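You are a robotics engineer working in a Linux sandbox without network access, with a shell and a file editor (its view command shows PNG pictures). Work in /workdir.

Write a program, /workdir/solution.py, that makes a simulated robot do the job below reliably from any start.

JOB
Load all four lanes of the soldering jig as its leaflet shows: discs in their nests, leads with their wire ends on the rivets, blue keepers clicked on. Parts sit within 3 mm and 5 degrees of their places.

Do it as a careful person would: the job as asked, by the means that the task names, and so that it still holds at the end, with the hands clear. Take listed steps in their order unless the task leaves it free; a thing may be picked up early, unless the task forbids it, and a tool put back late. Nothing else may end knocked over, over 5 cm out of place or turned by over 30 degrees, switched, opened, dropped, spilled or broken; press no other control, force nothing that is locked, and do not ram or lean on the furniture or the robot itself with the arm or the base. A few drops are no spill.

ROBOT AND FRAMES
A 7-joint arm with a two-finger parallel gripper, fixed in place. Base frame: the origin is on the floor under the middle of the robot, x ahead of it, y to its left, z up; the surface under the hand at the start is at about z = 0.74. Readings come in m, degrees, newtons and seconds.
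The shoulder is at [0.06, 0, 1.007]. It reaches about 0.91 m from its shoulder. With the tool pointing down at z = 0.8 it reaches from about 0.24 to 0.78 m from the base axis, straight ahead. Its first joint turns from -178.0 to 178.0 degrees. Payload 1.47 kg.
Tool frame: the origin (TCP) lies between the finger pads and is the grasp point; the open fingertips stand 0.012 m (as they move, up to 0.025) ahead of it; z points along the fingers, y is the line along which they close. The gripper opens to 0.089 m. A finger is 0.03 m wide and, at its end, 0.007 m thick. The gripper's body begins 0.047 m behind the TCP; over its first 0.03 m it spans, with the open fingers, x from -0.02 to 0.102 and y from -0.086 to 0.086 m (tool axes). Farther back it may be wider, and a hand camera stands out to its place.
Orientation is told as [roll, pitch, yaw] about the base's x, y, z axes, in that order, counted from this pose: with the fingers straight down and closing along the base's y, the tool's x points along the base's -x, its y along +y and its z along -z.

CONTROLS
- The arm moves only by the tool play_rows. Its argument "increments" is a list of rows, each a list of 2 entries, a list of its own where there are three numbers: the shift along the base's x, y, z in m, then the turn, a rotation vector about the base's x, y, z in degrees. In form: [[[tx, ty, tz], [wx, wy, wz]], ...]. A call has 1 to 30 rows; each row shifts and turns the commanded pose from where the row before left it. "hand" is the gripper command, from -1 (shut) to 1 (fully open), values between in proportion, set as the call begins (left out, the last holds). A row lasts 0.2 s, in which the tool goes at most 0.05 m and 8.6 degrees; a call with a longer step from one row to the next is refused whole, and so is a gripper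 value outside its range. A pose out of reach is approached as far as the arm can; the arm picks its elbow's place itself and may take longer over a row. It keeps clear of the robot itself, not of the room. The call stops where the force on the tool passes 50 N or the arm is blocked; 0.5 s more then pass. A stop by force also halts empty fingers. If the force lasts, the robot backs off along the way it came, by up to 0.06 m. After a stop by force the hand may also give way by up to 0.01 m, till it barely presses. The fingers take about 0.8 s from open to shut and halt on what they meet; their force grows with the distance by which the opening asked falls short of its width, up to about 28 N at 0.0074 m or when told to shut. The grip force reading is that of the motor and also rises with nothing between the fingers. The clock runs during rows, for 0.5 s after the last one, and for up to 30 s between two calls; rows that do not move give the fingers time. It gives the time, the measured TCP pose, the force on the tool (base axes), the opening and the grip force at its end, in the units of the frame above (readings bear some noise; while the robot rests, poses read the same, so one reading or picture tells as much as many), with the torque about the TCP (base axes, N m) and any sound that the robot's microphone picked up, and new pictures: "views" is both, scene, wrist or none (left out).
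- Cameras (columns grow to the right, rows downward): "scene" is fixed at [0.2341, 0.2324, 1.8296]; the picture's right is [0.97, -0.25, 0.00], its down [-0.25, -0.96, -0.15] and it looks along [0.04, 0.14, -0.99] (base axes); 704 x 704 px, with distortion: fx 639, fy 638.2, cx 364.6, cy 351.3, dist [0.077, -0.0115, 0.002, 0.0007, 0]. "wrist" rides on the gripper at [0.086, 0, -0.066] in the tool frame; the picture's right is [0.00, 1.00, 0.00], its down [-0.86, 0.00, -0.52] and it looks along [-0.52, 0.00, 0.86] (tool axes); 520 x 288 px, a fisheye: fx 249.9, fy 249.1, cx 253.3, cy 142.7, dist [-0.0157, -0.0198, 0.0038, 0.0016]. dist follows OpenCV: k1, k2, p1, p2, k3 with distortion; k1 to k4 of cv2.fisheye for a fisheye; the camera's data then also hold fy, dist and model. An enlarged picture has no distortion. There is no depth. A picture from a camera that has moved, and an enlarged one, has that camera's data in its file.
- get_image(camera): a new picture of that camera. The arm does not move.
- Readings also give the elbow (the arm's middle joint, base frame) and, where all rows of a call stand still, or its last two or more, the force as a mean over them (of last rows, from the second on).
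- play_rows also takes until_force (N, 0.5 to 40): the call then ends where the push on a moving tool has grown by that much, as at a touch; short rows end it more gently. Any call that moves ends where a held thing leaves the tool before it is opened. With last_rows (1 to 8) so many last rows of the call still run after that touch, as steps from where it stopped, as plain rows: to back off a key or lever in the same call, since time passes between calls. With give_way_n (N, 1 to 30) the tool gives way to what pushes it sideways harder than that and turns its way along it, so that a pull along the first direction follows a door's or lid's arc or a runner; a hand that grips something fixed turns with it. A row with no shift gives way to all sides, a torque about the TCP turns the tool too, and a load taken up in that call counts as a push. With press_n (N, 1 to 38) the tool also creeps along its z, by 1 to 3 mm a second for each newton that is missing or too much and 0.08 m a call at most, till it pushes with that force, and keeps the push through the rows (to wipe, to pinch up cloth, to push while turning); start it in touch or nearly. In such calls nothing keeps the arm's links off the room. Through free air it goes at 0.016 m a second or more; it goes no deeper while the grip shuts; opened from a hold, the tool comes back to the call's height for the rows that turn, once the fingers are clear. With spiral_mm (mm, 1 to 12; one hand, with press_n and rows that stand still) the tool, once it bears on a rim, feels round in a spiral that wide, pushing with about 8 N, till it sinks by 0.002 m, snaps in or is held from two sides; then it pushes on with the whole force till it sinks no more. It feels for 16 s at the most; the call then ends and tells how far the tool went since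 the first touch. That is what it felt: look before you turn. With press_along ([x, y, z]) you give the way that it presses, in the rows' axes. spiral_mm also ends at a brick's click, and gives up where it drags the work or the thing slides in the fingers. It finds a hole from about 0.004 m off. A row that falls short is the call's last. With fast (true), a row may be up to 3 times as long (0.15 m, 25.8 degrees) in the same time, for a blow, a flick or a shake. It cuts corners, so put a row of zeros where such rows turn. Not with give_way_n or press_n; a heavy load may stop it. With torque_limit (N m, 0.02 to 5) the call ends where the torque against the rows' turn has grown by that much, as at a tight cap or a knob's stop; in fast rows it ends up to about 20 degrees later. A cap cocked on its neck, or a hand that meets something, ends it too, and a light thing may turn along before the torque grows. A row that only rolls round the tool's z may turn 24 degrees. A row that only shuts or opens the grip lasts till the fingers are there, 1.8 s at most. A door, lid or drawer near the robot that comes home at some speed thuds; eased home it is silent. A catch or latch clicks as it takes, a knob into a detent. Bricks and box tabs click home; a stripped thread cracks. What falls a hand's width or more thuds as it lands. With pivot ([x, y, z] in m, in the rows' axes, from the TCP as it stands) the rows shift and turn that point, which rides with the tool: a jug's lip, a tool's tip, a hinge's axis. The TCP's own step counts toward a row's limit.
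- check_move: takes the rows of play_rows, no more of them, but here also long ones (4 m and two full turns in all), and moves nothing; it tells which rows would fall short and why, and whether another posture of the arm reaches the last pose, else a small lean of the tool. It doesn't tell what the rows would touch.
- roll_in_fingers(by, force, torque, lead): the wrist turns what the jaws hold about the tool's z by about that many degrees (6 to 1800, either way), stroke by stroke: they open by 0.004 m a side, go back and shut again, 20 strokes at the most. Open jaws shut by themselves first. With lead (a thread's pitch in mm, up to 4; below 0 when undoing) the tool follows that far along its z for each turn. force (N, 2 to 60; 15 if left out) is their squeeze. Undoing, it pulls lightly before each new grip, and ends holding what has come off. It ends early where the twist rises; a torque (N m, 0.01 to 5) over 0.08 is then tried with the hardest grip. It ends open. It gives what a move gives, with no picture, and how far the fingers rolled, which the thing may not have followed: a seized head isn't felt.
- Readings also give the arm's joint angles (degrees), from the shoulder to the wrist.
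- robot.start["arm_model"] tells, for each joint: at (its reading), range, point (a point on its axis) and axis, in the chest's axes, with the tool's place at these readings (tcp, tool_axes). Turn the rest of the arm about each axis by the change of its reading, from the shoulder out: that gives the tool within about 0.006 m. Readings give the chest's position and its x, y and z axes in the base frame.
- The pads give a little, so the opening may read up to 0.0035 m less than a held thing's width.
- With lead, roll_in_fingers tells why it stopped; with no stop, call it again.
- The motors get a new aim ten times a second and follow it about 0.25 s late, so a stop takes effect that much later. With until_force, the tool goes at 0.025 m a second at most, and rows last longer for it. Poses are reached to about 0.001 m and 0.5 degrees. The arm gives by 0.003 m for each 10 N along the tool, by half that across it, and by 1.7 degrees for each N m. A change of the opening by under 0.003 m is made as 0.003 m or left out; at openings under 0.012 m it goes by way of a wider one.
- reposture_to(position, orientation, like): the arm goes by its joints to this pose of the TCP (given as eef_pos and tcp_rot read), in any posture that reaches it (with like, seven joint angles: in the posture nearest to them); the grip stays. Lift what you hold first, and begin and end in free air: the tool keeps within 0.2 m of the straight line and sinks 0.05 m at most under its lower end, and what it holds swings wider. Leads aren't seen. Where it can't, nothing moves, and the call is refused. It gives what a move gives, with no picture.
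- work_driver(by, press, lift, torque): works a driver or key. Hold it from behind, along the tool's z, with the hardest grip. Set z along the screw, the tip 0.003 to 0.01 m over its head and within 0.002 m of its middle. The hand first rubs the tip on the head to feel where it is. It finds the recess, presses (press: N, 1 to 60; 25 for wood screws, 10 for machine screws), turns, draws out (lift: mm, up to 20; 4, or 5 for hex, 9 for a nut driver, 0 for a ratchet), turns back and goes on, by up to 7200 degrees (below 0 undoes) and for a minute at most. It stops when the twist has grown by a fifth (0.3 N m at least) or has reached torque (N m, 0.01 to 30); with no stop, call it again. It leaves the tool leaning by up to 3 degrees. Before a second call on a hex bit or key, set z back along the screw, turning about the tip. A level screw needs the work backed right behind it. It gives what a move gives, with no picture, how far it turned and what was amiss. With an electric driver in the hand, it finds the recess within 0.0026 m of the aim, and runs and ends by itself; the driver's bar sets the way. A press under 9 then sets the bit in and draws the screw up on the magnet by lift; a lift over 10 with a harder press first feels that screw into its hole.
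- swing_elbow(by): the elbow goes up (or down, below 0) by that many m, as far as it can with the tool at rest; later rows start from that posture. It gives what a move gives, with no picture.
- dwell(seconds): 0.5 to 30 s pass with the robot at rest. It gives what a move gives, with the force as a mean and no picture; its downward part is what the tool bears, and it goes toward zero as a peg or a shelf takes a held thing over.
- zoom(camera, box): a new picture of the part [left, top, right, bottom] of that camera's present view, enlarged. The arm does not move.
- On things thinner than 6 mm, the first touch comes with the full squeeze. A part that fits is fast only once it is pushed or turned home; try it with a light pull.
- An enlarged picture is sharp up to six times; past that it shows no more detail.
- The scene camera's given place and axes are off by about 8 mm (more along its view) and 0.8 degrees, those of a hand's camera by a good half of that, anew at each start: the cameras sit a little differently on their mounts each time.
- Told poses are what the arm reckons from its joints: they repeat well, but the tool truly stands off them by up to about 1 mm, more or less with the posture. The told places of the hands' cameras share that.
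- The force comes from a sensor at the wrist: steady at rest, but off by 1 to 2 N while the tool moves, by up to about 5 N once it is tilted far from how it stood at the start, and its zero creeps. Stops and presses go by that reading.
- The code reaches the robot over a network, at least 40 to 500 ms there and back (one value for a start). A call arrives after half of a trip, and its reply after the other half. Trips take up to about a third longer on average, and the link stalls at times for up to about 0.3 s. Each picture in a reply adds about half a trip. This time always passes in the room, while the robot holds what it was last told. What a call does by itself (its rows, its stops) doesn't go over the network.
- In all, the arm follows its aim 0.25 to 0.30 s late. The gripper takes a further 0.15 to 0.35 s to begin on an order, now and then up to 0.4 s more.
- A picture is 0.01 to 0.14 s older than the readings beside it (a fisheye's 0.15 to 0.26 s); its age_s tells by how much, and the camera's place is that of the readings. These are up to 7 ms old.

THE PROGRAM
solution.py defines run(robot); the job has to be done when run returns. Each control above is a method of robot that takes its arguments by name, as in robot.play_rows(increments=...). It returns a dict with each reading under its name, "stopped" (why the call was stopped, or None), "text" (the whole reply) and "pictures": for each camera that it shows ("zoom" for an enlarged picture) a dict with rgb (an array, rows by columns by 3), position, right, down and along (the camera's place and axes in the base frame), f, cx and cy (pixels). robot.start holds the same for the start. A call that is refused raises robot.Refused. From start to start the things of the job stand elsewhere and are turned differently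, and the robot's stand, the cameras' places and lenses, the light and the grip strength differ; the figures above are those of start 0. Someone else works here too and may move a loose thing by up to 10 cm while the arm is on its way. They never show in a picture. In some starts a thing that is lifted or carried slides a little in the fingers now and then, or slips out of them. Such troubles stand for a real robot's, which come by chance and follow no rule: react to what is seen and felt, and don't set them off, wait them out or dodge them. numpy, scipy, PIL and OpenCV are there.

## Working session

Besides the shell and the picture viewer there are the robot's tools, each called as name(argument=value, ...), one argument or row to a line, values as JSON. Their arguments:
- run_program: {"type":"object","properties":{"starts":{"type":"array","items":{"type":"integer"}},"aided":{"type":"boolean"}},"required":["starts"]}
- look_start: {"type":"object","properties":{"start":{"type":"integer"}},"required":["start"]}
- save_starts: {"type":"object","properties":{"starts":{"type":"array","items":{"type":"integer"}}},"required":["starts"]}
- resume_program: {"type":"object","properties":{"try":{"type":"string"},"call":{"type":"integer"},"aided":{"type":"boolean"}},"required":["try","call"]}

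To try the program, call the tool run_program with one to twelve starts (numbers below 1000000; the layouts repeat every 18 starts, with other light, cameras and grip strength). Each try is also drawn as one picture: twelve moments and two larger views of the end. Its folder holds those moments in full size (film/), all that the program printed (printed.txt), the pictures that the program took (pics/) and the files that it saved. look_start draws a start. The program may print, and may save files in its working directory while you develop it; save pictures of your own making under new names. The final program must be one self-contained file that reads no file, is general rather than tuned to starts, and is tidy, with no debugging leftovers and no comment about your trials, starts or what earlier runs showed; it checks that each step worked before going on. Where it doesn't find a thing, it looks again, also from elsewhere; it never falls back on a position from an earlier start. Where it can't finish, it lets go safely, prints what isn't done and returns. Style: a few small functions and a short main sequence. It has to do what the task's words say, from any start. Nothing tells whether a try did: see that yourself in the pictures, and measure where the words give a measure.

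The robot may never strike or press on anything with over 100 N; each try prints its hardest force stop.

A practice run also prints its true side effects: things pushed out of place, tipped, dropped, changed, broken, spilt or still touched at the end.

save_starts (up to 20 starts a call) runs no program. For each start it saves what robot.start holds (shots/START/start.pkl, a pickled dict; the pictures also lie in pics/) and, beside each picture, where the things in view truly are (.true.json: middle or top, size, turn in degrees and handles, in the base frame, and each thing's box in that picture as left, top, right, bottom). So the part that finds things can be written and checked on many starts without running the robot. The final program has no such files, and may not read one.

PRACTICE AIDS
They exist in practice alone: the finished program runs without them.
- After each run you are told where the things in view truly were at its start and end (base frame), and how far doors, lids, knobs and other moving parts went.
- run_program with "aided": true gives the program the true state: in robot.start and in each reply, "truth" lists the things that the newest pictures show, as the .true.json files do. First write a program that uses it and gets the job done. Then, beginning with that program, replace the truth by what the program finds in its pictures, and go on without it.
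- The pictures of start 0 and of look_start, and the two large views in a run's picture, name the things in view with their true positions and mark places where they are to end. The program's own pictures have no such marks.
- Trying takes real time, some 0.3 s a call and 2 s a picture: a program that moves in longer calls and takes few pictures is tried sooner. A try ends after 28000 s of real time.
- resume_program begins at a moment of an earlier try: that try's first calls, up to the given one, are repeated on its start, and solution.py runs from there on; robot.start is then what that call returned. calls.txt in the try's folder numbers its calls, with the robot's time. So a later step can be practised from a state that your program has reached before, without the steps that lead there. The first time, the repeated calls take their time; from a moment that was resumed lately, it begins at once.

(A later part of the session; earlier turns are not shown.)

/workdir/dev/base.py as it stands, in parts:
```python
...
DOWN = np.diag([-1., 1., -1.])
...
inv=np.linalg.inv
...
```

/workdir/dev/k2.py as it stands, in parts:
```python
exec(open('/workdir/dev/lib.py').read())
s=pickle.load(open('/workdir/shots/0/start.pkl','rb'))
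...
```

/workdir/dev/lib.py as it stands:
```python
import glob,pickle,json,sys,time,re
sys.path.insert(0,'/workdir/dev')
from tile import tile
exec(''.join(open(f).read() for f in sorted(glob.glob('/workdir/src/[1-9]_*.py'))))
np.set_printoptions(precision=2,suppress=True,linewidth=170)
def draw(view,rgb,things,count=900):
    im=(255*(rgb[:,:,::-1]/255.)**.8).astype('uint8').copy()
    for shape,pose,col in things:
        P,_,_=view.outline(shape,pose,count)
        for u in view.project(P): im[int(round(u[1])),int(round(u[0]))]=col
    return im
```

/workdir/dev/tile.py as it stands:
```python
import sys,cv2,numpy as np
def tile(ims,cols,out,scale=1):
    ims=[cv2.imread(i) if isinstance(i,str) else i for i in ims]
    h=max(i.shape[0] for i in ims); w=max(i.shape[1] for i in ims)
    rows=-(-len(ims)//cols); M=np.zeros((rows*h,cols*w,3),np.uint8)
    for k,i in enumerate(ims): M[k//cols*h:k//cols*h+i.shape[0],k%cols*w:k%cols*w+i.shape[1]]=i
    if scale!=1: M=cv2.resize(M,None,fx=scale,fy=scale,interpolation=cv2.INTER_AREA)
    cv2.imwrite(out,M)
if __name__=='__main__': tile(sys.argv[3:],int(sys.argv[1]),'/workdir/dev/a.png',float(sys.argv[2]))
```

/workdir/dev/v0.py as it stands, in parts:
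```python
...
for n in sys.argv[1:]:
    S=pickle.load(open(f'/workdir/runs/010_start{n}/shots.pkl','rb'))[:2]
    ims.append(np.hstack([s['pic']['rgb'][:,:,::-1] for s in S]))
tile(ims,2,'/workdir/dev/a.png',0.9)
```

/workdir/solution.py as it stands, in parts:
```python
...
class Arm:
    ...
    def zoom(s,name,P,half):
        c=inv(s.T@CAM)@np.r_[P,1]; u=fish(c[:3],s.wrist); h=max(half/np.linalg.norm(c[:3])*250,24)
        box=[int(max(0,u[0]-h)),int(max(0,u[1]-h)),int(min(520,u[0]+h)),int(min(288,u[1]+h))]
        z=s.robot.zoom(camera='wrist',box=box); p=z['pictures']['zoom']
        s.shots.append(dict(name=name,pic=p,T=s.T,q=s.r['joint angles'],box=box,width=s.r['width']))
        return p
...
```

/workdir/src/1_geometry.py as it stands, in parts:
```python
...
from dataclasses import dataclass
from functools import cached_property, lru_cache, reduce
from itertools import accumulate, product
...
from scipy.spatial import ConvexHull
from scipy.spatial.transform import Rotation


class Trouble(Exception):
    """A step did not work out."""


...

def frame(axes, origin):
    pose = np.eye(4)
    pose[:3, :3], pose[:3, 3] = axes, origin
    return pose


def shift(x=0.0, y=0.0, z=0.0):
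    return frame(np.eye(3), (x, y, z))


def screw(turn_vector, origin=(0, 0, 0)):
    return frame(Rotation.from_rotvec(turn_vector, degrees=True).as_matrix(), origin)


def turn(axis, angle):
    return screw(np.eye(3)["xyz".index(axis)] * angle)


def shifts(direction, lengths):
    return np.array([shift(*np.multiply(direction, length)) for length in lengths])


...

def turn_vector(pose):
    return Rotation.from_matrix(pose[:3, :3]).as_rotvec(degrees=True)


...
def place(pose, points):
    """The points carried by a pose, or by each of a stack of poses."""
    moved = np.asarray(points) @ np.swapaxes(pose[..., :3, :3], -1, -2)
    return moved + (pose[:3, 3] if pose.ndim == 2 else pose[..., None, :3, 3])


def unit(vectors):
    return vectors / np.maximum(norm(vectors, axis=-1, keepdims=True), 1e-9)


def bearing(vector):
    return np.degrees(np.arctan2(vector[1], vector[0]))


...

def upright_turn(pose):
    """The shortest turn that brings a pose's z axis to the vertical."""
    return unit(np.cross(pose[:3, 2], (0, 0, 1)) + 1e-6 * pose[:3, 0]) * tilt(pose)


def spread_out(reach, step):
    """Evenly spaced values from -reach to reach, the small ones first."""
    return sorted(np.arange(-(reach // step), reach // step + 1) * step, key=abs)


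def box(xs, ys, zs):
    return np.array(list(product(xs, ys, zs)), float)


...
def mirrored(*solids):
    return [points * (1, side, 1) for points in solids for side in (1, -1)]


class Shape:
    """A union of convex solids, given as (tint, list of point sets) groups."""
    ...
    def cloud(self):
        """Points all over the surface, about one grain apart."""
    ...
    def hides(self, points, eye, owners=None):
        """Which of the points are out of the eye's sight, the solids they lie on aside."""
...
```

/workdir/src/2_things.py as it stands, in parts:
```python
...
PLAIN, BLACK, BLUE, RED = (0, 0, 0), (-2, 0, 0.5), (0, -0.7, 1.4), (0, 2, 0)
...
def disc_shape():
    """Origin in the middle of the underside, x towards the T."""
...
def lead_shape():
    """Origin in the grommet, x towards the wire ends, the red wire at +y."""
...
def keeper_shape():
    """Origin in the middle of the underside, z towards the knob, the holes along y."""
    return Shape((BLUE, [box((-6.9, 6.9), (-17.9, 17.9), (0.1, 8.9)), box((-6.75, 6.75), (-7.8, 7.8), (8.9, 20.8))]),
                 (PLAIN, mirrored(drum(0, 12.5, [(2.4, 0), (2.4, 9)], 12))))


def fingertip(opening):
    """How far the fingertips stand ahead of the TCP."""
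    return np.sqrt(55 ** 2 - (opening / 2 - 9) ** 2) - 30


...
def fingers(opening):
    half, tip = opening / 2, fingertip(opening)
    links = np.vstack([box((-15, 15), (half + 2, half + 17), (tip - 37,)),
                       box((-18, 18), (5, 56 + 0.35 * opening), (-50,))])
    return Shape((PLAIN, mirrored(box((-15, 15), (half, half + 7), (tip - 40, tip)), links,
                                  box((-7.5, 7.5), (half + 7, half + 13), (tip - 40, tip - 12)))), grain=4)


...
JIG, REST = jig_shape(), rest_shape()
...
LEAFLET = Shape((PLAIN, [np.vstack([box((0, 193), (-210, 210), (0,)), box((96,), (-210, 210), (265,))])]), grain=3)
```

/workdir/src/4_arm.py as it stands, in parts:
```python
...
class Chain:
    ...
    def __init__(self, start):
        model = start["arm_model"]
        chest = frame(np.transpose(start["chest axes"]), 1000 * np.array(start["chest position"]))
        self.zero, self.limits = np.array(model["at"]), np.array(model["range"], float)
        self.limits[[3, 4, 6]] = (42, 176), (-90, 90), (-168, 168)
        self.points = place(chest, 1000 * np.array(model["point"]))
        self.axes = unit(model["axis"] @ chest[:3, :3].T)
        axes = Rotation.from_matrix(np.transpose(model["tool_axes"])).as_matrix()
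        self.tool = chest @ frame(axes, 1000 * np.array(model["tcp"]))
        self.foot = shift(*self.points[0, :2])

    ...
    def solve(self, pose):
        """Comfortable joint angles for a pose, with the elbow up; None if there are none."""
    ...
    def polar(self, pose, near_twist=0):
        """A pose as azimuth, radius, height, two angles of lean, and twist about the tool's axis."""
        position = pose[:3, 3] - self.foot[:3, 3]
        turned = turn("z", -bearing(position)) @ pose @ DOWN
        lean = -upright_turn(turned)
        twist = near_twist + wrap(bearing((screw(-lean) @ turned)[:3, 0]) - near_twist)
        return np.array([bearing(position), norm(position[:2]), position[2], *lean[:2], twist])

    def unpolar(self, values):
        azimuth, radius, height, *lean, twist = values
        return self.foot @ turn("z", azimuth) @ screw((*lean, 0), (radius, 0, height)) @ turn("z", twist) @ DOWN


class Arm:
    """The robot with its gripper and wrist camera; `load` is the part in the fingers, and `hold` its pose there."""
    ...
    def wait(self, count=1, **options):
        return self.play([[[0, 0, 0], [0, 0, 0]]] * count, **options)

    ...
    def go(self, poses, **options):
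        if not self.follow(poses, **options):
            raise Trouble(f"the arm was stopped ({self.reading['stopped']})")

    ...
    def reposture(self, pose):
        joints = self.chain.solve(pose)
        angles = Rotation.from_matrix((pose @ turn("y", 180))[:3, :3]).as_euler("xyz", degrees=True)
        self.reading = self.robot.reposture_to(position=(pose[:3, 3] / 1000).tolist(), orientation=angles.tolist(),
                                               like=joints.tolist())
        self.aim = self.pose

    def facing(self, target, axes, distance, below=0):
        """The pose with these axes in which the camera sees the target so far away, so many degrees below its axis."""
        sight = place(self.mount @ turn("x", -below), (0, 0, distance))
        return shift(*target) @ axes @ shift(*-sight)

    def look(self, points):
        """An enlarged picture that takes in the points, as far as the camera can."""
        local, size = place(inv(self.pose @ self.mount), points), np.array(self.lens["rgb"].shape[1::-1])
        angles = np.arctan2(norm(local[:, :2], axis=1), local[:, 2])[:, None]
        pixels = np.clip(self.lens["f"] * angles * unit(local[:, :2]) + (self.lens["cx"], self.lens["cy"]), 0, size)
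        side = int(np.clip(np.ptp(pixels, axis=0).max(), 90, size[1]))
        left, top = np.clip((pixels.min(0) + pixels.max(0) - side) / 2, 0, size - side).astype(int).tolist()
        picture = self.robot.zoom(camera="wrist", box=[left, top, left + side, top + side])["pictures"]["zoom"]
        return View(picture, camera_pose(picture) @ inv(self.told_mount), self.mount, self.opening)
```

```bash
cd /workdir; python3 - <<'E'
s=open('src/1_geometry.py').read()
a=s.index("def shifts(direction"); b=s.index("def turn_vector")
s=s[:a]+s[b:]
s=s.replace('''def frame(axes, origin):
    pose = np.eye(4)
    pose[:3, :3], pose[:3, 3] = axes, origin
    return pose
''','''def frame(axes, origin):
    pose = np.zeros(np.shape(axes)[:-2] + (4, 4))
    pose[..., :3, :3], pose[..., :3, 3], pose[..., 3, 3] = axes, origin, 1
    return pose
''')
s=s.replace("from functools import cached_property, lru_cache, reduce","from functools import cached_property, lru_cache")
s=s.replace('''def upright_turn(pose):''','''def level(pose, point=(0, 0, 0)):
    """An upright frame at a point of the pose, with its y axis along that of the pose."""
    return shift(*place(pose, point)) @ turn("z", bearing(pose[:3, 1]) - 90)


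def upright_turn(pose):''')
s=s.replace('''class Trouble(Exception):''','''RANDOM = np.random.default_rng(0)


class Trouble(Exception):''').replace("Rotation\n\n\nRANDOM","Rotation\n\nRANDOM")
open('src/1_geometry.py','w').write(s)
s=open('src/2_things.py').read()
s=s.replace("return Shape((PLAIN, mirrored(box((-15, 15), (half, half + 7), (tip - 40, tip)), links,\n                                  box((-7.5, 7.5), (half + 7, half + 13), (tip - 40, tip - 12)))), grain=4)",
"return Shape((BLACK, mirrored(box((-15, 15), (half, half + 7), (tip - 40, tip)))),\n                 (PLAIN, mirrored(links, box((-7.5, 7.5), (half + 7, half + 13), (tip - 40, tip - 12)))), grain=4)")
open('src/2_things.py','w').write(s)
E
cat > src/3_vision.py <<'E'
# ---------------------------------------------------------------- fitting models to pictures

def camera_pose(picture):
    axes = Rotation.from_matrix(np.c_[picture["right"], picture["down"], picture["along"]]).as_matrix()
    return frame(axes, 1000 * np.array(picture["position"]))


def sample(image, pixels):
    return cv2.remap(image, pixels.astype(np.float32), None, cv2.INTER_LINEAR, borderMode=cv2.BORDER_REPLICATE)


class View:
    """An enlarged wrist picture, with the pose of its camera and the (shape, pose) pairs that stand in the way."""

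    def __init__(self, picture, tool, mount, opening):
        self.tool, self.camera = tool, tool @ mount
        self.focal, self.centre = picture["f"], np.array([picture["cx"], picture["cy"]])
        self.covers = [(fingers(round(opening)), tool)]
        rgb = cv2.GaussianBlur(picture["rgb"].astype(np.float32), (0, 0), 1.0)
        red, green, blue = cv2.split(np.log(rgb + 6))
        self.colour = cv2.merge([(red + green + blue) / 3, red - green, blue - green])
        self.tone = np.sqrt(rgb / 255)

    @property
    def eye(self):
        return self.camera[:3, 3]

    def project(self, points):
        local = (points - self.eye) @ self.camera[:3, :3]
        return local[..., :2] / np.maximum(local[..., 2:], 1) * self.focal + self.centre

    def shows(self, points):
        pixels = self.project(points)
        shown = ((pixels > 3) & (pixels < len(self.tone) - 4)).all(1)
        for shape, pose in self.covers:
            shown[shown] = ~shape.hides(place(inv(pose), points[shown]), place(inv(pose), self.eye))
        return shown

    def outline(self, shape, pose, count):
        """Roughly `count` points on those of the shape's edges that are in sight: (points, outward, tints)."""
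        eye = place(inv(pose), self.eye)
        span = min(norm(np.ptp(shape.corners, axis=0)) / norm(eye - shape.middle), len(self.tone) / self.focal)
        points, outward, owners, rim = shape.outline(eye, 8 * span / count)
        keep = self.shows(place(pose, points))
        keep[keep] = ~shape.hides(points[keep], eye, owners[keep])
        return place(pose, points[keep]), outward[keep] @ pose[:3, :3].T, (shape.tints[owners] * rim[:, None])[keep]

    def contrast(self, shape, poses):
        """How well the colours step across the outline at each of its points, for each of a stack of like poses."""
        points, outward, tints = self.outline(shape, poses[0], 200)
        points, outward, tints = (values[tints.any(1)] for values in (points, outward, tints))
        if len(points) == 0:
            return np.zeros((len(poses), 0))
        step = self.project(points + outward) - self.project(points)
        step += 1.2 * unit(step)
        pixels = self.project(place(poses @ inv(poses[0]), points))
        change = sample(self.colour, pixels - 0.5 * step) - sample(self.colour, pixels + step)
        return np.clip(np.einsum("npc,pc->np", change, tints), -0.5, 1)

    def edges(self, points, outward, reach):
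        """For each point the way out to the likeliest edge within `reach`, its strength, and pixels per mm."""
        pixels = self.project(points)
        step = self.project(points + outward) - pixels
        scale = norm(step, axis=1)
        width = int(np.clip(reach * np.median(scale), 2, 25))
        offsets = np.arange(-width - 2, width + 3)
        profile = sample(self.tone, pixels[:, None] + offsets[:, None] * unit(step)[:, None])
        slope = norm(profile[:, 2:] - profile[:, :-2], axis=2)
        trio, offsets = np.stack([slope[:, :-2], slope[:, 1:-1], slope[:, 2:]]), offsets[2:-2]
        merit = (trio.argmax(0) == 1) * np.sqrt(trio[1]) * np.exp(-1.5 * (offsets / width) ** 2)
        before, peak, after = trio[:, np.arange(len(points)), merit.argmax(1)]
        fraction = np.clip(0.5 * (before - after) / np.minimum(before - 2 * peak + after, -1e-6), -0.5, 0.5)
        strength = np.clip((peak - 0.02) / 0.06, 0, 1) * merit.any(1)
        return (offsets[merit.argmax(1)] + fraction) / scale, strength, scale


def likeness(shape, views, pose):
    """How much the views look like the shape at this pose: about 0 for not at all, up to 1."""
    steps = np.concatenate([view.contrast(shape, pose[None])[0] for view in views])
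    return steps.sum() / max(len(steps), 20)


def search(shape, views, spot, doubt, postures=(np.eye(4),), count=1500):
    """The pose that explains the views' colours best, out of the postures at and around an upright frame.

    `doubt` tells how far off the frame may be: three turns and three shifts, the last along the line of sight.
    """
    sight = place(inv(spot), views[0].eye)
    for spread in (1, 0.5, 0.2):
        trials = RANDOM.normal(size=(max(count // len(postures), 100), 6)) * doubt * spread
        trials[0] = 0
        trials[:, 3:5] += trials[:, 5:] * sight[:2] / sight[2]
        spots = spot @ screw(trials[:, :3], trials[:, 3:])
        scores = [sum(view.contrast(shape, spots @ posture).sum(1) for view in views) for posture in postures]
        best, trial = np.unravel_index(np.argmax(scores), np.shape(scores))
        spot = spots[trial]
    return spot @ postures[best]


def refine(shape, views, guess, doubt, reaches=(2.5, 2, 1.5, 1, 0.7, 0.7)):
    """Pull the shape's edges onto those in the views; `doubt` holds three turns and three shifts, as in `level`."""
    origin = level(guess, shape.middle)
    change, pose, prior = np.zeros(6), guess, np.diag(1 / np.square(doubt))
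    for reach in reaches:
        found = []
        for view in views:
            points, outward, _ = view.outline(shape, pose, 600)
            if len(points) > 10:
                lever, normal = place(inv(origin), points), outward @ origin[:3, :3]
                found.append((np.c_[np.radians(np.cross(lever, normal)), normal], *view.edges(points, outward, reach)))
        if not found:
            break
        slopes, misses, strength, scale = map(np.concatenate, zip(*found))
        step = np.zeros(6)
        for _ in range(5):
            left = (misses - slopes @ step) / np.maximum(reach / 3, 0.6 / scale)
            weights = strength / (1 + left ** 2) ** 1.5 * np.minimum(scale, 5) ** 2 * 200 / len(misses)
            step = np.linalg.solve(slopes.T * weights @ slopes + prior, slopes.T * weights @ misses - prior @ change)
        change += step
        pose = origin @ screw(change[:3], change[3:]) @ inv(origin) @ guess
    return pose


def fit(shape, views, spot, doubt, postures=(np.eye(4),)):
    return refine(shape, views, search(shape, views, spot, doubt, postures), doubt)


# ---------------------------------------------------------------- the table from above

class Chart:
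    """The table top from above, as layers of brightness and of kinds of colour."""
    CELL, SIZE = 2, 560

    def __init__(self, views, origin):
        self.origin, self.eyes = origin, [view.eye for view in views]
        steps = (np.arange(self.SIZE) - self.SIZE // 2) * self.CELL
        self.points = place(origin, np.dstack([*np.meshgrid(steps, steps), np.zeros((self.SIZE, self.SIZE))]))
        colour, seen = np.zeros((self.SIZE, self.SIZE, 3), np.float32), np.zeros((self.SIZE, self.SIZE), bool)
        for view in views:
            shown = np.uint8(view.shows(self.points.reshape(-1, 3))).reshape(seen.shape)
            fresh = (cv2.erode(shown, np.ones((11, 11))) > 0) & ~seen
            colour[fresh] = sample(view.colour, view.project(self.points))[fresh]
            seen |= fresh
        central = colour[seen & (norm(self.points - origin[:3, 3], axis=2) < 260)]
        counts, reds, blues = np.histogram2d(*central[:, 1:].T, bins=100, range=[(-1, 1), (-1, 1)])
        row, column = np.unravel_index(cv2.GaussianBlur(counts, (0, 0), 1).argmax(), counts.shape)
        light, red, blue = cv2.split(colour - np.float32([central[:, 0].mean(), reds[row] + 0.01, blues[column] + 0.01]))
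        table = seen & (abs(red) < 0.055) & (abs(blue) < 0.09) & (light > -0.3)
        broad = cv2.morphologyEx(np.uint8(table), cv2.MORPH_OPEN, np.ones((15, 15)))
        self.top = seen & (cv2.fillConvexPoly(np.zeros_like(broad), cv2.convexHull(cv2.findNonZero(broad)), 1) > 0)
        layers = dict(light=light, table=table, other=~table, red=np.clip(red - 0.3, 0, 0.5),
                      brown=(red > 0.2) & (blue > -0.6), grey=(blue > 0.09) & (abs(red - 0.03) < 0.17),
                      blue=(blue > 0.45) & (blue + red > 0.1) & (red < 0))
        self.layers = {name: np.float32(layer * self.top) for name, layer in layers.items()}

    def cells(self, points):
        return np.int32(np.round(place(inv(self.origin), points)[..., :2] / self.CELL) + self.SIZE // 2)

    def erase(self, shape, pose, names=("other", "red", "brown", "grey", "blue")):
        """Blank out what a thing covers."""
        for eye, hull in product(self.eyes, shape.hulls):
            rays = place(pose, hull.points) - eye
            outline = cv2.convexHull(self.cells(eye + rays * (self.origin[2, 3] - eye[2]) / rays[:, 2:]))
            for name in names:
                cv2.polylines(cv2.fillConvexPoly(self.layers[name], outline, 0), [outline], True, 0, 2)

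    def find(self, template, step, count=1, length=0):
        """The best places of a template, which scores above 0 by the layers' means over rectangles."""
        middle, size = (self.SIZE // 2,) * 2, (self.SIZE,) * 2
        best, angles = np.zeros(size, np.float32), np.zeros(size)
        for angle in range(0, 360, step):
            warp = cv2.getRotationMatrix2D(middle, angle, 1)
            turned = lru_cache(lambda name: cv2.warpAffine(self.layers[name], warp, size))

            def mean(name, x, y, long, wide):
                blurred = cv2.blur(turned(name), (long // self.CELL | 1, wide // self.CELL | 1))
                return np.roll(blurred, (-round(y / self.CELL), -round(x / self.CELL)), (0, 1))

            score = cv2.warpAffine(template(mean), warp, size, flags=cv2.INTER_LINEAR | cv2.WARP_INVERSE_MAP)
            angles[score > best] = angle
            best = np.maximum(best, score)
        found = []
        while len(found) < count and best.max() > 0:
            cell = np.unravel_index(best.argmax(), size)
            found.append(frame(self.origin[:3, :3], self.points[cell]) @ turn("z", angles[cell]))
            ends = self.cells(place(found[-1], [(-length, 0, 0), (length, 0, 0)]))
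            cv2.line(best, *ends.tolist(), 0, (20 if length else 40) // self.CELL)
        return found


def plate_score(mean, x, long, wide):
    """A brown rectangle with no brown just outside it."""
    outside = sum(mean("brown", x + side * (long + 10) / 2, 0, 8, wide) + mean("brown", x, side * (wide + 10) / 2, long, 8)
                  for side in (1, -1))
    return mean("brown", x, 0, long, wide) - outside / 8


def jig_score(mean):
    steel = mean("grey", 87, 0, 24, 180) + mean("grey", 0, 0, 12, 190) + mean("grey", -221, 0, 10, 180)
    return plate_score(mean, -61, 347, 224) + steel / 3 - 0.85


def rest_score(mean):
    return plate_score(mean, 0, 235, 170) - 0.45


def leaflet_score(mean):
    ends = mean("table", 0, 235, 20, 30) + mean("table", 0, -235, 20, 30)
    return np.minimum(mean("grey", 7, 0, 10, 420), mean("table", -9, 0, 10, 420) + 0.2) + ends / 6 - 0.9


def lead_score(mean):
    """A grey line with the sleeves at one end and the red wire at the other, about the middle of the sheath."""
    line = mean("grey", 0, 0, 200, 4) - np.maximum(mean("grey", 0, 12, 200, 4), mean("grey", 0, -12, 200, 4))
    ends = mean("grey", -138, 0, 24, 20) - mean("grey", 140, 0, 40, 20) + 4 * mean("red", 140, 0, 40, 20)
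    return np.minimum(line, 0.4 - 2 * mean("light", 0, 0, 200, 4)) + np.minimum(ends, 1) / 4 - 0.5


def disc_score(mean):
    """A grey spot that is darker than most of what is around it."""
    sides = [mean("light", x, y, 6, 6) for x, y in ((19, 0), (-19, 0), (0, 19), (0, -19))]
    darker = np.median(sides, axis=0) - mean("light", 0, 0, 18, 18)
    return np.minimum(darker, 2 * mean("grey", 0, 0, 18, 18) - 3 * mean("blue", 0, 0, 18, 18)) - 0.15


def keeper_score(mean):
    return mean("blue", 0, 0, 18, 18) - 0.5 * mean("blue", 0, 0, 60, 60) - 0.35


E
cat > src/5_kinds.py <<'E'
# ---------------------------------------------------------------- the kinds of part

@dataclass(eq=False)
class Grasp:
    pose: np.ndarray  # of the tool, in the part's frame
    width: float
    cost: float


@dataclass(eq=False)
class Kind:
    name: str
    shape: Shape
    template: tuple  # the arguments with which the chart finds it
    heart: tuple  # the point that the template marks
    doubt: tuple  # how far its pose may be off the template's
    postures: list  # the ways it may lie, about its heart
    seats: list  # its poses in a lane
    grasps: list


@dataclass(eq=False)
class Part:
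    kind: Kind
    pose: np.ndarray
    lane: float = None  # set once it is known to sit there


def grasps(pinch, width, leans, rolls=(0,), offset=0, depth=5, cost=0):
    """Grasps that close along the pinch's y axis and lean towards its x axis, with the camera on either side."""
    return [Grasp(pinch @ turn("y", -lean) @ turn("x", roll) @ DOWN @ shift(-offset, 0, depth - fingertip(width))
                  @ turn("z", side), width, cost + abs(lean - leans[0]) / 20 + abs(roll) / 5 + side * abs(lean) / 4000)
            for lean, roll, side in product(leans, rolls, (0, 180))]


def disc_kind():
    by_bar = grasps(shift(18.4, 0, 19.3), 28, [27, *range(-168, 180, 13)], (0, 11, -11, 22, -22), -3, 4.5)
    postures = [turn("z", yaw) for yaw in range(0, 360, 20)]
    return Kind("disc", disc_shape(), (disc_score, 45, 8), (0, 0, 4), (2, 2, 7, 2.5, 2.5, 8), postures,
                [shift(85, 0, 22)], by_bar)


def lead_kind():
    by_sheath = []
    for x in (80, 65, 95, 50, 110, 125, 35, 140, 160, 25, 195):
        by_sheath += grasps(shift(x), 9.2, [0], (0, 14, -14, 28, -28), 0, 4.5, abs(x - 78) / 40)
        for end in (0, 180):
            by_sheath += grasps(shift(x) @ turn("z", end), 9.2, [15, 28], (0, 14, -14), -11, 3.5, 1.5 + abs(x - 78) / 40)
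    return Kind("lead", lead_shape(), (lead_score, 2, 7, 200), (105, 0, 0), (8, 3, 1.3, 7, 2, 13),
                [turn("x", 0), turn("x", 180)], [shift(-185, 0, 30)], by_sheath)


def keeper_kind():
    lying = turn("y", 90)
    by_knob = [grasp for end in (0, 180) for grasp in grasps(shift(z=16) @ turn("z", end), 15.8, [0], (0,), 7, 4.5)[:1]]
    by_knob += grasps(shift(z=15) @ lying @ turn("z", 180), 15.8, [0], (0,), -10.5, 5.3)
    across = [grasp for z, end, width in ((4.5, 0, 35.8), (4.5, 180, 35.8), (10.4, 90, 20.8), (10.4, 270, 20.8))
              for grasp in grasps(shift(2, 0, z) @ lying @ turn("z", end), width, [0, 20, 35], (0,), -6, 2.5, 2)]
    postures = [turn("z", yaw) @ inv(lying) for yaw in range(0, 360, 20)] + [turn("z", yaw) for yaw in range(0, 180, 20)]
    return Kind("keeper", keeper_shape(), (keeper_score, 360, 6), (0, 0, 8), (2, 2, 7, 2.5, 2.5, 8), postures,
                [shift(z=35), shift(z=35) @ turn("z", 180)], by_knob + across)


DISC, LEAD, KEEPER = disc_kind(), lead_kind(), keeper_kind()


def locate(kind, views, spot, share=1.0):
    """The pose of a part whose heart is near an upright frame, within that share of the kind's doubt."""
    postures = [posture @ shift(*np.negative(kind.heart)) for posture in kind.postures]
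    return fit(kind.shape, views, spot, np.multiply(kind.doubt, [1, 1, 1, share, share, share]), postures)


E
cat > dev/v1.py <<'E'
exec(open('/workdir/dev/lib.py').read())
ims=[]
def truth(n):
    return json.load(open(f'/workdir/shots/{n}/pics/000_scene.true.json'))['things']
for n in sys.argv[1:]:
    S=pickle.load(open(f'/workdir/runs/010_start{n}/shots.pkl','rb'))[:2]; views=[]
    for s in S:
        T=s['T'].copy(); T[:3,3]*=1000; views.append(View(s['pic'],T,inv(T)@camera_pose(s['pic']),89))
    v=views[0]; t=[time.time()]
    origin=shift(v.eye[0],v.eye[1],750)@turn('z',bearing(v.eye-[60,0,0]))@shift(90)
    c=Chart(views,origin)
    jig=fit(JIG,views,c.find(jig_score,3)[0]@shift(z=-10),(.5,.5,1,3,3,6)); t.append(time.time())
    things=[(JIG,jig,(0,255,255))]; out=['J %.2f'%likeness(JIG,views,jig)]
    c=Chart(views,level(jig,(0,0,10)))
    for p in c.find(leaflet_score,3): c.erase(LEAFLET,p@shift(z=-10)); things.append((LEAFLET,p@shift(z=-10),(255,255,0)))
    for kind in (LEAD,KEEPER,DISC):
        out.append(kind.name)
        for spot in c.find(*kind.template):
            p=locate(kind,views,spot); q=likeness(kind.shape,views,p); out.append('%.2f'%q)
            if q>.4: c.erase(kind.shape,p)
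            things.append((kind.shape,p,(255,255,255) if q>.4 else (0,0,255)))
        t.append(time.time())
    print(n,*out,np.diff(t))
    ims.append(np.hstack([draw(v,s['pic']['rgb'],things,500) for v,s in zip(views,S)]))
tile(ims,2,'/workdir/dev/a.png',.95)
E
python3 dev/v1.py 0 1 2 3 5 6 7 8 9 11 13 15;  python3 dev/v1.py 0 1 2 5
```

```text
0 J 0.47 lead 0.68 0.74 0.51 0.69 0.34 0.08 0.09 keeper 0.59 0.59 0.62 0.42 disc 0.53 0.60 0.61 0.24 0.18 0.63 0.14 0.12 [2.5  4.93 0.83 1.79]
1 J 0.51 lead 0.65 0.63 0.72 0.64 0.09 0.16 keeper 0.59 0.56 0.62 0.52 disc 0.61 0.61 0.57 0.14 0.17 0.12 0.47 0.10 [2.21 5.12 1.05 2.21]
2 J 0.51 lead 0.63 0.63 0.67 0.65 0.09 0.11 keeper 0.58 0.53 0.52 0.54 disc 0.62 0.60 0.61 0.19 0.19 0.10 0.15 0.14 [1.87 4.07 0.55 1.22]
3 J 0.45 lead 0.70 0.74 0.78 0.61 0.04 keeper 0.50 0.59 0.45 0.45 disc 0.60 0.60 0.64 0.15 0.14 0.13 0.18 0.20 [2.35 5.02 1.02 1.94]
5 J 0.47 lead 0.52 0.55 0.58 0.11 keeper 0.51 0.59 0.57 0.44 disc 0.56 0.18 0.25 0.18 0.53 0.28 0.11 0.14 [1.59 4.08 1.08 2.12]
6 J 0.59 lead 0.72 0.55 0.68 0.58 0.02 0.13 keeper 0.59 0.69 0.58 0.50 disc 0.60 0.62 0.14 0.55 0.12 0.13 0.54 0.24 [2.39 5.17 0.79 1.81]
7 J 0.49 lead 0.62 0.76 0.75 0.23 keeper 0.51 0.59 0.58 0.52 disc 0.56 0.14 0.62 0.62 0.13 0.61 0.27 0.18 [2.41 5.03 1.07 2.03]
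8 J 0.48 lead 0.76 0.63 0.64 0.65 0.12 0.07 keeper 0.50 0.44 0.42 0.51 disc 0.16 0.16 0.53 0.57 0.64 0.13 0.14 0.17 [1.93 4.55 0.85 1.69]
9 J 0.51 lead 0.72 0.63 0.60 0.68 0.05 keeper 0.55 0.37 disc 0.55 0.57 0.61 0.60 0.22 0.16 0.14 0.16 [2.03 4.83 0.52 1.85]
11 J 0.44 lead 0.71 0.68 0.70 0.65 0.08 0.12 keeper 0.52 0.57 0.45 0.43 disc 0.55 0.60 0.60 0.16 0.20 0.54 0.16 0.19 [2.18 4.58 0.92 1.8 ]
13 J 0.44 lead 0.80 0.70 0.80 0.72 0.10 keeper 0.53 0.58 0.47 0.55 disc 0.62 0.60 0.60 0.67 0.12 0.14 0.21 0.17 [2.   4.81 0.82 1.81]
15 J 0.45 lead 0.63 0.63 0.62 0.66 0.13 keeper 0.53 0.57 0.54 0.58 disc 0.56 0.59 0.52 0.23 0.16 0.12 0.17 0.20 [1.97 4.25 0.82 1.78]
0 J 0.47 lead 0.68 0.74 0.51 0.69 0.34 0.08 0.09 keeper 0.59 0.59 0.62 0.42 disc 0.53 0.60 0.61 0.24 0.18 0.63 0.14 0.12 [3.28 5.02 0.57 1.89]
1 J 0.51 lead 0.65 0.63 0.72 0.64 0.09 0.16 keeper 0.59 0.56 0.62 0.52 disc 0.61 0.61 0.57 0.14 0.17 0.12 0.47 0.10 [2.39 5.36 0.86 2.29]
2 J 0.51 lead 0.63 0.63 0.67 0.65 0.09 0.11 keeper 0.58 0.53 0.52 0.54 disc 0.62 0.60 0.61 0.19 0.19 0.10 0.15 0.14 [2.51 5.63 0.89 2.34]
5 J 0.47 lead 0.50 0.55 0.58 0.11 keeper 0.51 0.58 0.55 0.43 disc 0.57 0.18 0.22 0.21 0.53 0.26 0.13 0.14 [2.58 5.22 0.87 1.83]
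```

View /workdir/dev/a.png

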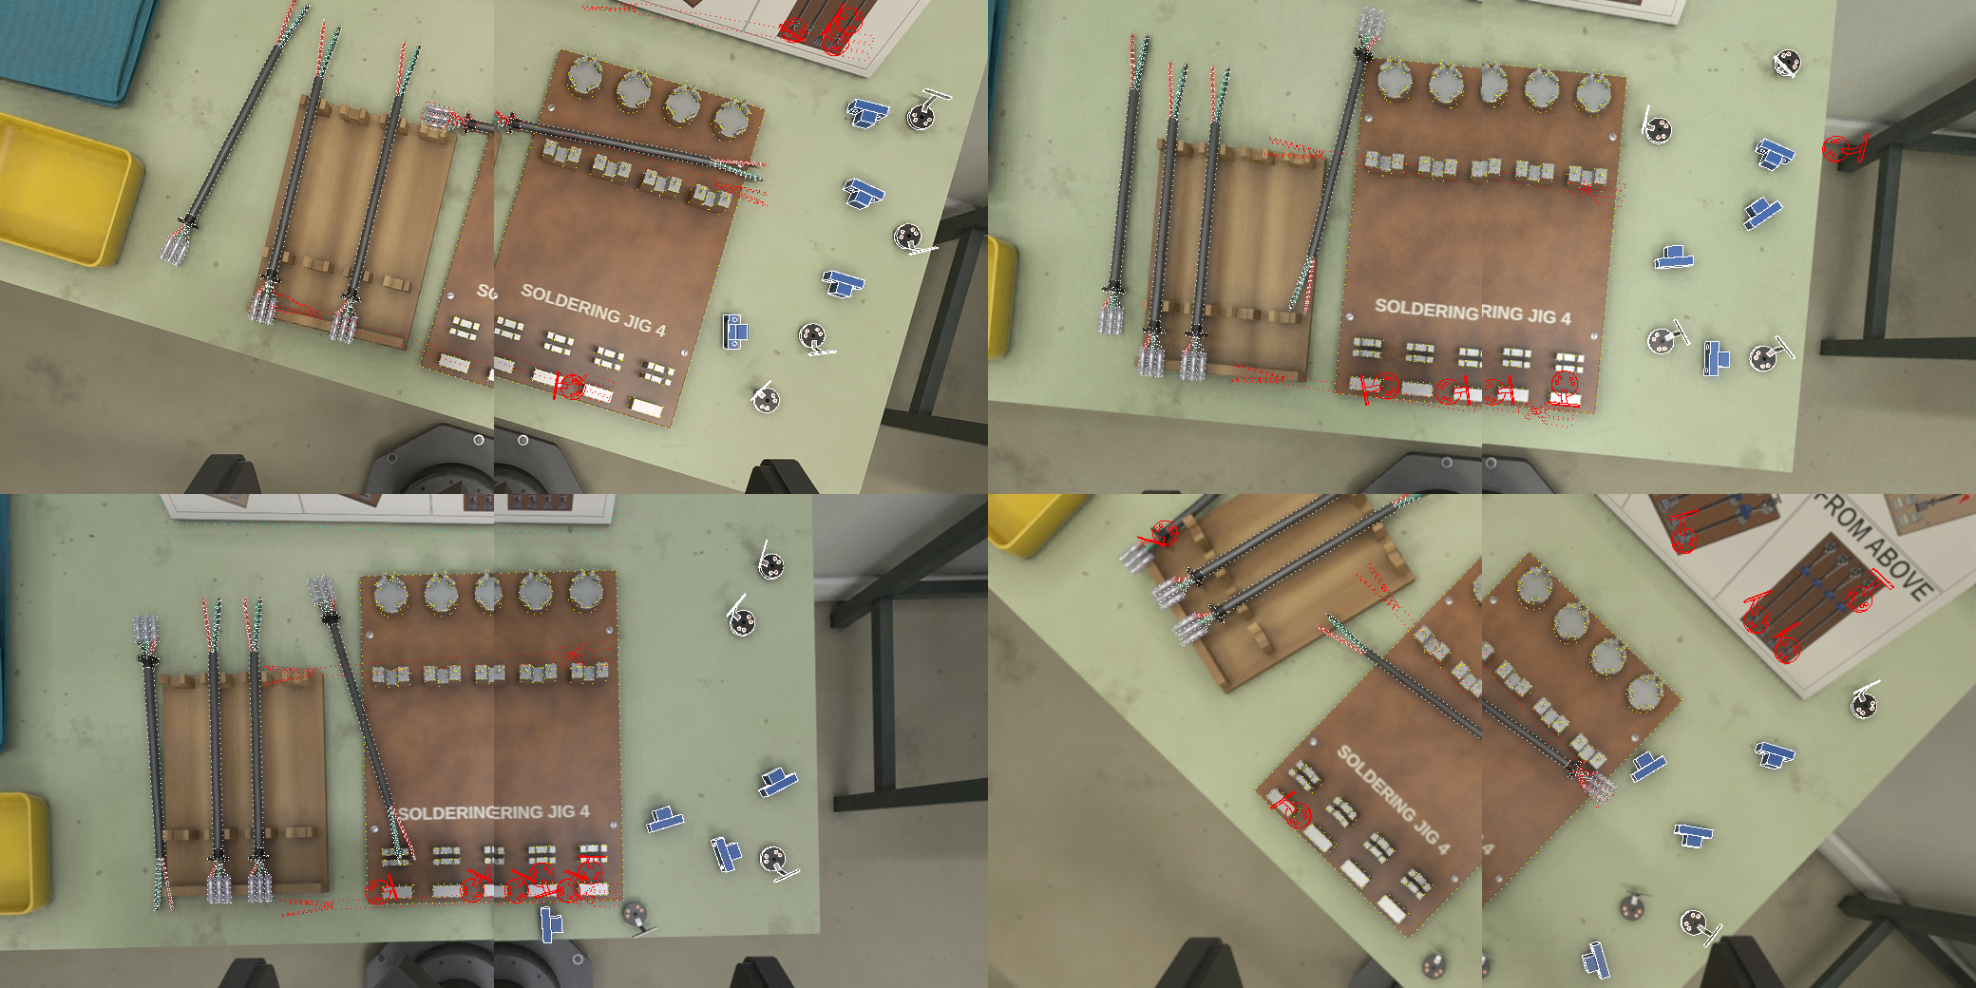

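```bash
cd /workdir; python3 - <<'E'
s=open('src/4_arm.py').read()
a=s.index("    def look(self, points):")
s=s[:a]+'''    def zoom(self, left, top, side):
        picture = self.robot.zoom(camera="wrist", box=[left, top, left + side, top + side])["pictures"]["zoom"]
        return View(picture, camera_pose(picture) @ inv(self.told_mount), self.mount, self.opening)

    def look(self, points):
        """An enlarged picture that takes in the points, as far as the camera can."""
        local, size = place(inv(self.pose @ self.mount), points), np.array(self.lens["rgb"].shape[1::-1])
        angles = np.arctan2(norm(local[:, :2], axis=1), local[:, 2])[:, None]
        pixels = np.clip(self.lens["f"] * angles * unit(local[:, :2]) + (self.lens["cx"], self.lens["cy"]), 0, size)
        side = int(np.clip(np.ptp(pixels, axis=0).max(), 90, size[1]))
        corner = np.clip((pixels.min(0) + pixels.max(0) - side) / 2, 0, size - side)
        return self.zoom(*corner.astype(int).tolist(), side)

    def body(self):
        """Points all over the hand and what it holds, in the tool's frame."""
        held = [place(self.hold, self.load.kind.shape.cloud[::4])] if self.load else []
        return np.vstack([HAND.cloud, fingers(round(self.opening)).cloud, *held])

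    def routes(self, goal, table):
        """Ways that lead up, across and down to the goal: the lowest first, then ones drawn in or higher."""
        chain, body, joints = self.chain, self.body(), self.chain.solve(goal)
        if joints is None:
            return
        ends = np.array([chain.polar(self.aim, -self.reading["joint angles"][6]), chain.polar(goal, -joints[6])])
        lowest = np.array([place(pose, body)[:, 2].min() for pose in (self.aim, goal)])
        for height, radius in product((62, 110, 320), (2000, 560, 490, 420)):
            high = ends + np.outer(np.maximum(table + height - lowest, 0), np.eye(6)[2])
            drawn = np.minimum(high, (np.inf, radius, np.inf, np.inf, np.inf, np.inf))
            corners = [high[0], *(drawn if (drawn != high).any() else []), high[1]]
            if all(chain.solve(chain.unpolar(corner)) is not None for corner in corners[1:]):
                legs = [np.linspace(a, b, int(norm((b - a) / (5, 44, 44, 7.5, 7.5, 7.5))) + 2)
                        for a, b in zip(corners, corners[1:])]
                yield [chain.unpolar(values) for leg in legs for values in leg]

    def travel(self, goal, terrain):
        body = self.body()
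        for route in self.routes(goal, terrain.table):
            if all(terrain.gap(place(pose, body)) > 3 for pose in route):
                return self.go(route[:1] + route + route[-1:] + [goal] * 3)
        raise Trouble("no free way for the arm")


'''
open('src/4_arm.py','w').write(s)
s=open('src/3_vision.py').read()
a=s.index("def disc_score"); b=s.index("def keeper_score")
s=s[:a]+'''def disc_score(mean):
    """A grey spot that is darker than what is around it, or any spot with bare table around it."""
    around = [(19, 0), (-19, 0), (0, 19), (0, -19)]
    darker = np.median([mean("light", x, y, 6, 6) for x, y in around], axis=0) - mean("light", 0, 0, 18, 18)
    apart = mean("other", 0, 0, 18, 18) - np.median([mean("other", x, y, 6, 6) for x, y in around], axis=0)
    return np.maximum(np.minimum(darker, 2 * mean("grey", 0, 0, 18, 18)) - 0.2, 2 * apart - 1.2)


'''+s[b:]
open('src/3_vision.py','w').write(s)
E
cat > src/6_bench.py <<'E'
# ---------------------------------------------------------------- what is on the table

TABLE_HEIGHT = 740
STATIONS = ((-80, -90, 0), (-10, 170, 0))  # the points of the jig's frame over which the table is surveyed


class Bench:
    """The jig, the other fixtures as (shape, pose) pairs, the parts, and the lie of the ground between them."""

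    def __init__(self, jig):
        self.jig, self.fixtures, self.parts = jig, [(JIG, jig)], []
        self.ground = np.zeros((Chart.SIZE * Chart.CELL,) * 2, np.float32)

    def things(self, but=None):
        return [(part.kind.shape, part.pose) for part in self.parts if part is not but]

    def terrain(self, margin=4, but=None):
        return Terrain(self, self.fixtures + self.things(but), margin)

    def seats(self, kind, lanes=LANES):
        return [(lane, self.jig @ shift(y=lane) @ seat) for lane in lanes for seat in kind.seats]

    def empty_lanes(self, kind):
        return [lane for lane in LANES if not any(part.kind is kind and part.lane == lane for part in self.parts)]


class Terrain:
    """The heights of the ground and of some things on it, widened by a margin, in cells of one millimetre."""

    def __init__(self, bench, things, margin):
        self.jig, self.table, self.heights = bench.jig, bench.jig[2, 3], bench.ground.copy()
        for shape, pose in things:
            points = place(pose, shape.cloud)
            np.maximum.at(self.heights, self.cells(points), np.float32(points[:, 2] - self.table))
        self.heights = cv2.dilate(self.heights, np.ones((2 * margin + 1,) * 2))

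    def cells(self, points):
        cells = np.round(place(inv(self.jig), points)[:, 1::-1]).astype(int) + len(self.heights) // 2
        return tuple(np.clip(cells, 0, len(self.heights) - 1).T)

    def under(self, points):
        return self.heights[self.cells(points)]

    def gap(self, points):
        return (points[:, 2] - self.table - self.under(points)).min()


def station(arm, jig, point):
    """A reachable pose from which the camera overlooks the table around a point of the jig's frame."""
    for lean, distance in ((28, 520), (22, 500), (38, 520), (14, 470), (50, 520)):
        pose = arm.facing(place(jig, point), frame(jig[:3, :3], 0) @ turn("y", -lean) @ DOWN, distance, -9)
        if arm.chain.solve(pose) is not None:
            return pose
    raise Trouble("the arm cannot overlook the table")


def panorama(arm):
    return [arm.zoom(left, 0, 200) for left in (63, 243)]


def find_jig(arm):
    """Look for the jig from above, first where the scene camera points; gives its rough pose and the views."""
    scene = camera_pose(arm.robot.start["pictures"]["scene"])
    azimuth, radius = arm.chain.polar(scene @ shift(z=(TABLE_HEIGHT - scene[2, 3]) / scene[2, 2]))[:2]
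    arm.go([shift(z=max(TABLE_HEIGHT + 340 - arm.aim[2, 3], 0)) @ arm.aim])
    for swing, radius in [(0, max(radius, 400)), *product(spread_out(120, 30), (420, 580))]:
        guess = arm.chain.unpolar([np.clip(azimuth + swing, -160, 160), radius, TABLE_HEIGHT, 0, 0, 0]) @ DOWN
        arm.reposture(station(arm, guess, (0, 0, 0)))
        arm.wait(2, hand=1)
        views = panorama(arm)
        for spot in Chart(views, guess @ shift(z=PLATE_TOP)).find(jig_score, 3):
            jig = fit(JIG, views, spot @ shift(z=-PLATE_TOP), (0.5, 0.5, 1, 3, 3, 6))
            if likeness(JIG, views, jig) > 0.3:
                return jig, views
    raise Trouble("the jig was not found")


def calibrate(arm, jig, views):
    """Work out how the camera truly sits on the hand, from the jig and the fingers; gives the jig's true pose."""
    jig_seen, fingers_seen = [(views[0].tool, inv(views[0].camera) @ jig)], []
    jig, terrain = level(jig), Bench(level(jig)).terrain()
    outward = bearing((jig - arm.chain.foot)[:3, 3])
    for twist in (75, -75):
        arm.travel(arm.facing(place(jig, (-70, 0, 0)), turn("z", outward + twist) @ DOWN, 270, -8), terrain)
        view = arm.zoom(109, 0, 288)
        jig_seen.append((view.tool, inv(view.camera) @ fit(JIG, [view], jig, (0.6, 0.6, 0.7, 6, 6, 6))))
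        pads, _ = view.covers.pop()
        fingers_seen.append(inv(view.camera) @ fit(pads, [view], view.tool, (0.3, 0.3, 0.5, 4, 4, 4)))
    plate, tips = box((-200, 80), (-80, 80), (20,)), box((0,), (-48, 48), (5,))

    def poses(values):
        return arm.told_mount @ screw(values[:3], values[3:6]), jig @ screw((0, 0, values[6]), values[7:])

    def misses(values):
        mount, pose = poses(values)
        return np.r_[np.ravel([place(tool @ mount @ seen - pose, plate) / 1.5 for tool, seen in jig_seen]),
                     np.ravel([place(mount @ seen - np.eye(4), tips) / 0.4 for seen in fingers_seen]), values[:3] / 0.5]

    arm.mount, jig = poses(least_squares(misses, np.zeros(10), loss="soft_l1").x)
    return jig


def overlook(arm, bench):
    """Views of the whole table from two places, their cameras set right by where they show the jig."""
    views = []
    for point in STATIONS:
        arm.travel(station(arm, bench.jig, point), bench.terrain())
        pair = panorama(arm)
        seen = refine(JIG, pair, bench.jig, (0.15, 0.15, 0.3, 2, 2, 1))
        for view in pair:
            view.camera = bench.jig @ inv(seen) @ view.camera
        views += pair
    return views


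E
cat > dev/hook.py <<'E'


# ---- development recorder
import pickle as _pickle, time as _time, traceback as _tb
_run = run
LOG = []
def note(*a):
    open("log.txt", "a").write("%6.1f " % _T[0] + " ".join(str(x) for x in a) + "\n")
_T = [0.0]
class _Rec:
    def __init__(s, r): s.r, s.start, s.Refused = r, r.start, r.Refused; LOG.append(("start", {}, s.slim(r.start)))
    def slim(s, v): return {**v, "pictures": {k: {**p, "rgb": None} for k, p in v.get("pictures", {}).items()}}
    def __getattr__(s, n):
        def f(**k):
            v = getattr(s.r, n)(**k); LOG.append((n, k, s.slim(v))); _T[0] = v.get("time_s", _T[0])
            if v.get("stopped") or v.get("heard"): note("  call", len(LOG) - 1, n, {a: b for a, b in k.items() if a != "increments"}, str(v.get("stopped"))[:150], v.get("heard"))
            return v
        return f
def run(robot):
    np.set_printoptions(precision=1, suppress=True, linewidth=200)
    t = _time.process_time()
    try: _run(_Rec(robot))
    except Exception: print(_tb.format_exc()[-900:])
    finally:
        _pickle.dump(LOG, open("calls.pkl", "wb")); print("sim %.0f cpu %.0f calls %d pics %d" % (_T[0], _time.process_time() - t, len(LOG), sum(c[0] == "zoom" for c in LOG)))
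E
cat > dev/t4.py <<'E'
def run(robot):
    arm = Arm(robot)
    bench = Bench(calibrate(arm, *find_jig(arm)))
    d = inv(arm.told_mount) @ arm.mount
    print(turn_vector(d).round(2), d[:3, 3], bench.jig[:3, 3], bearing(bench.jig[:3, 0]))
    overlook(arm, bench)
E
cat src/[1-6]_*.py dev/t4.py dev/hook.py > solution.py; python3 -c "import solution"
```

```text
(no output)
```

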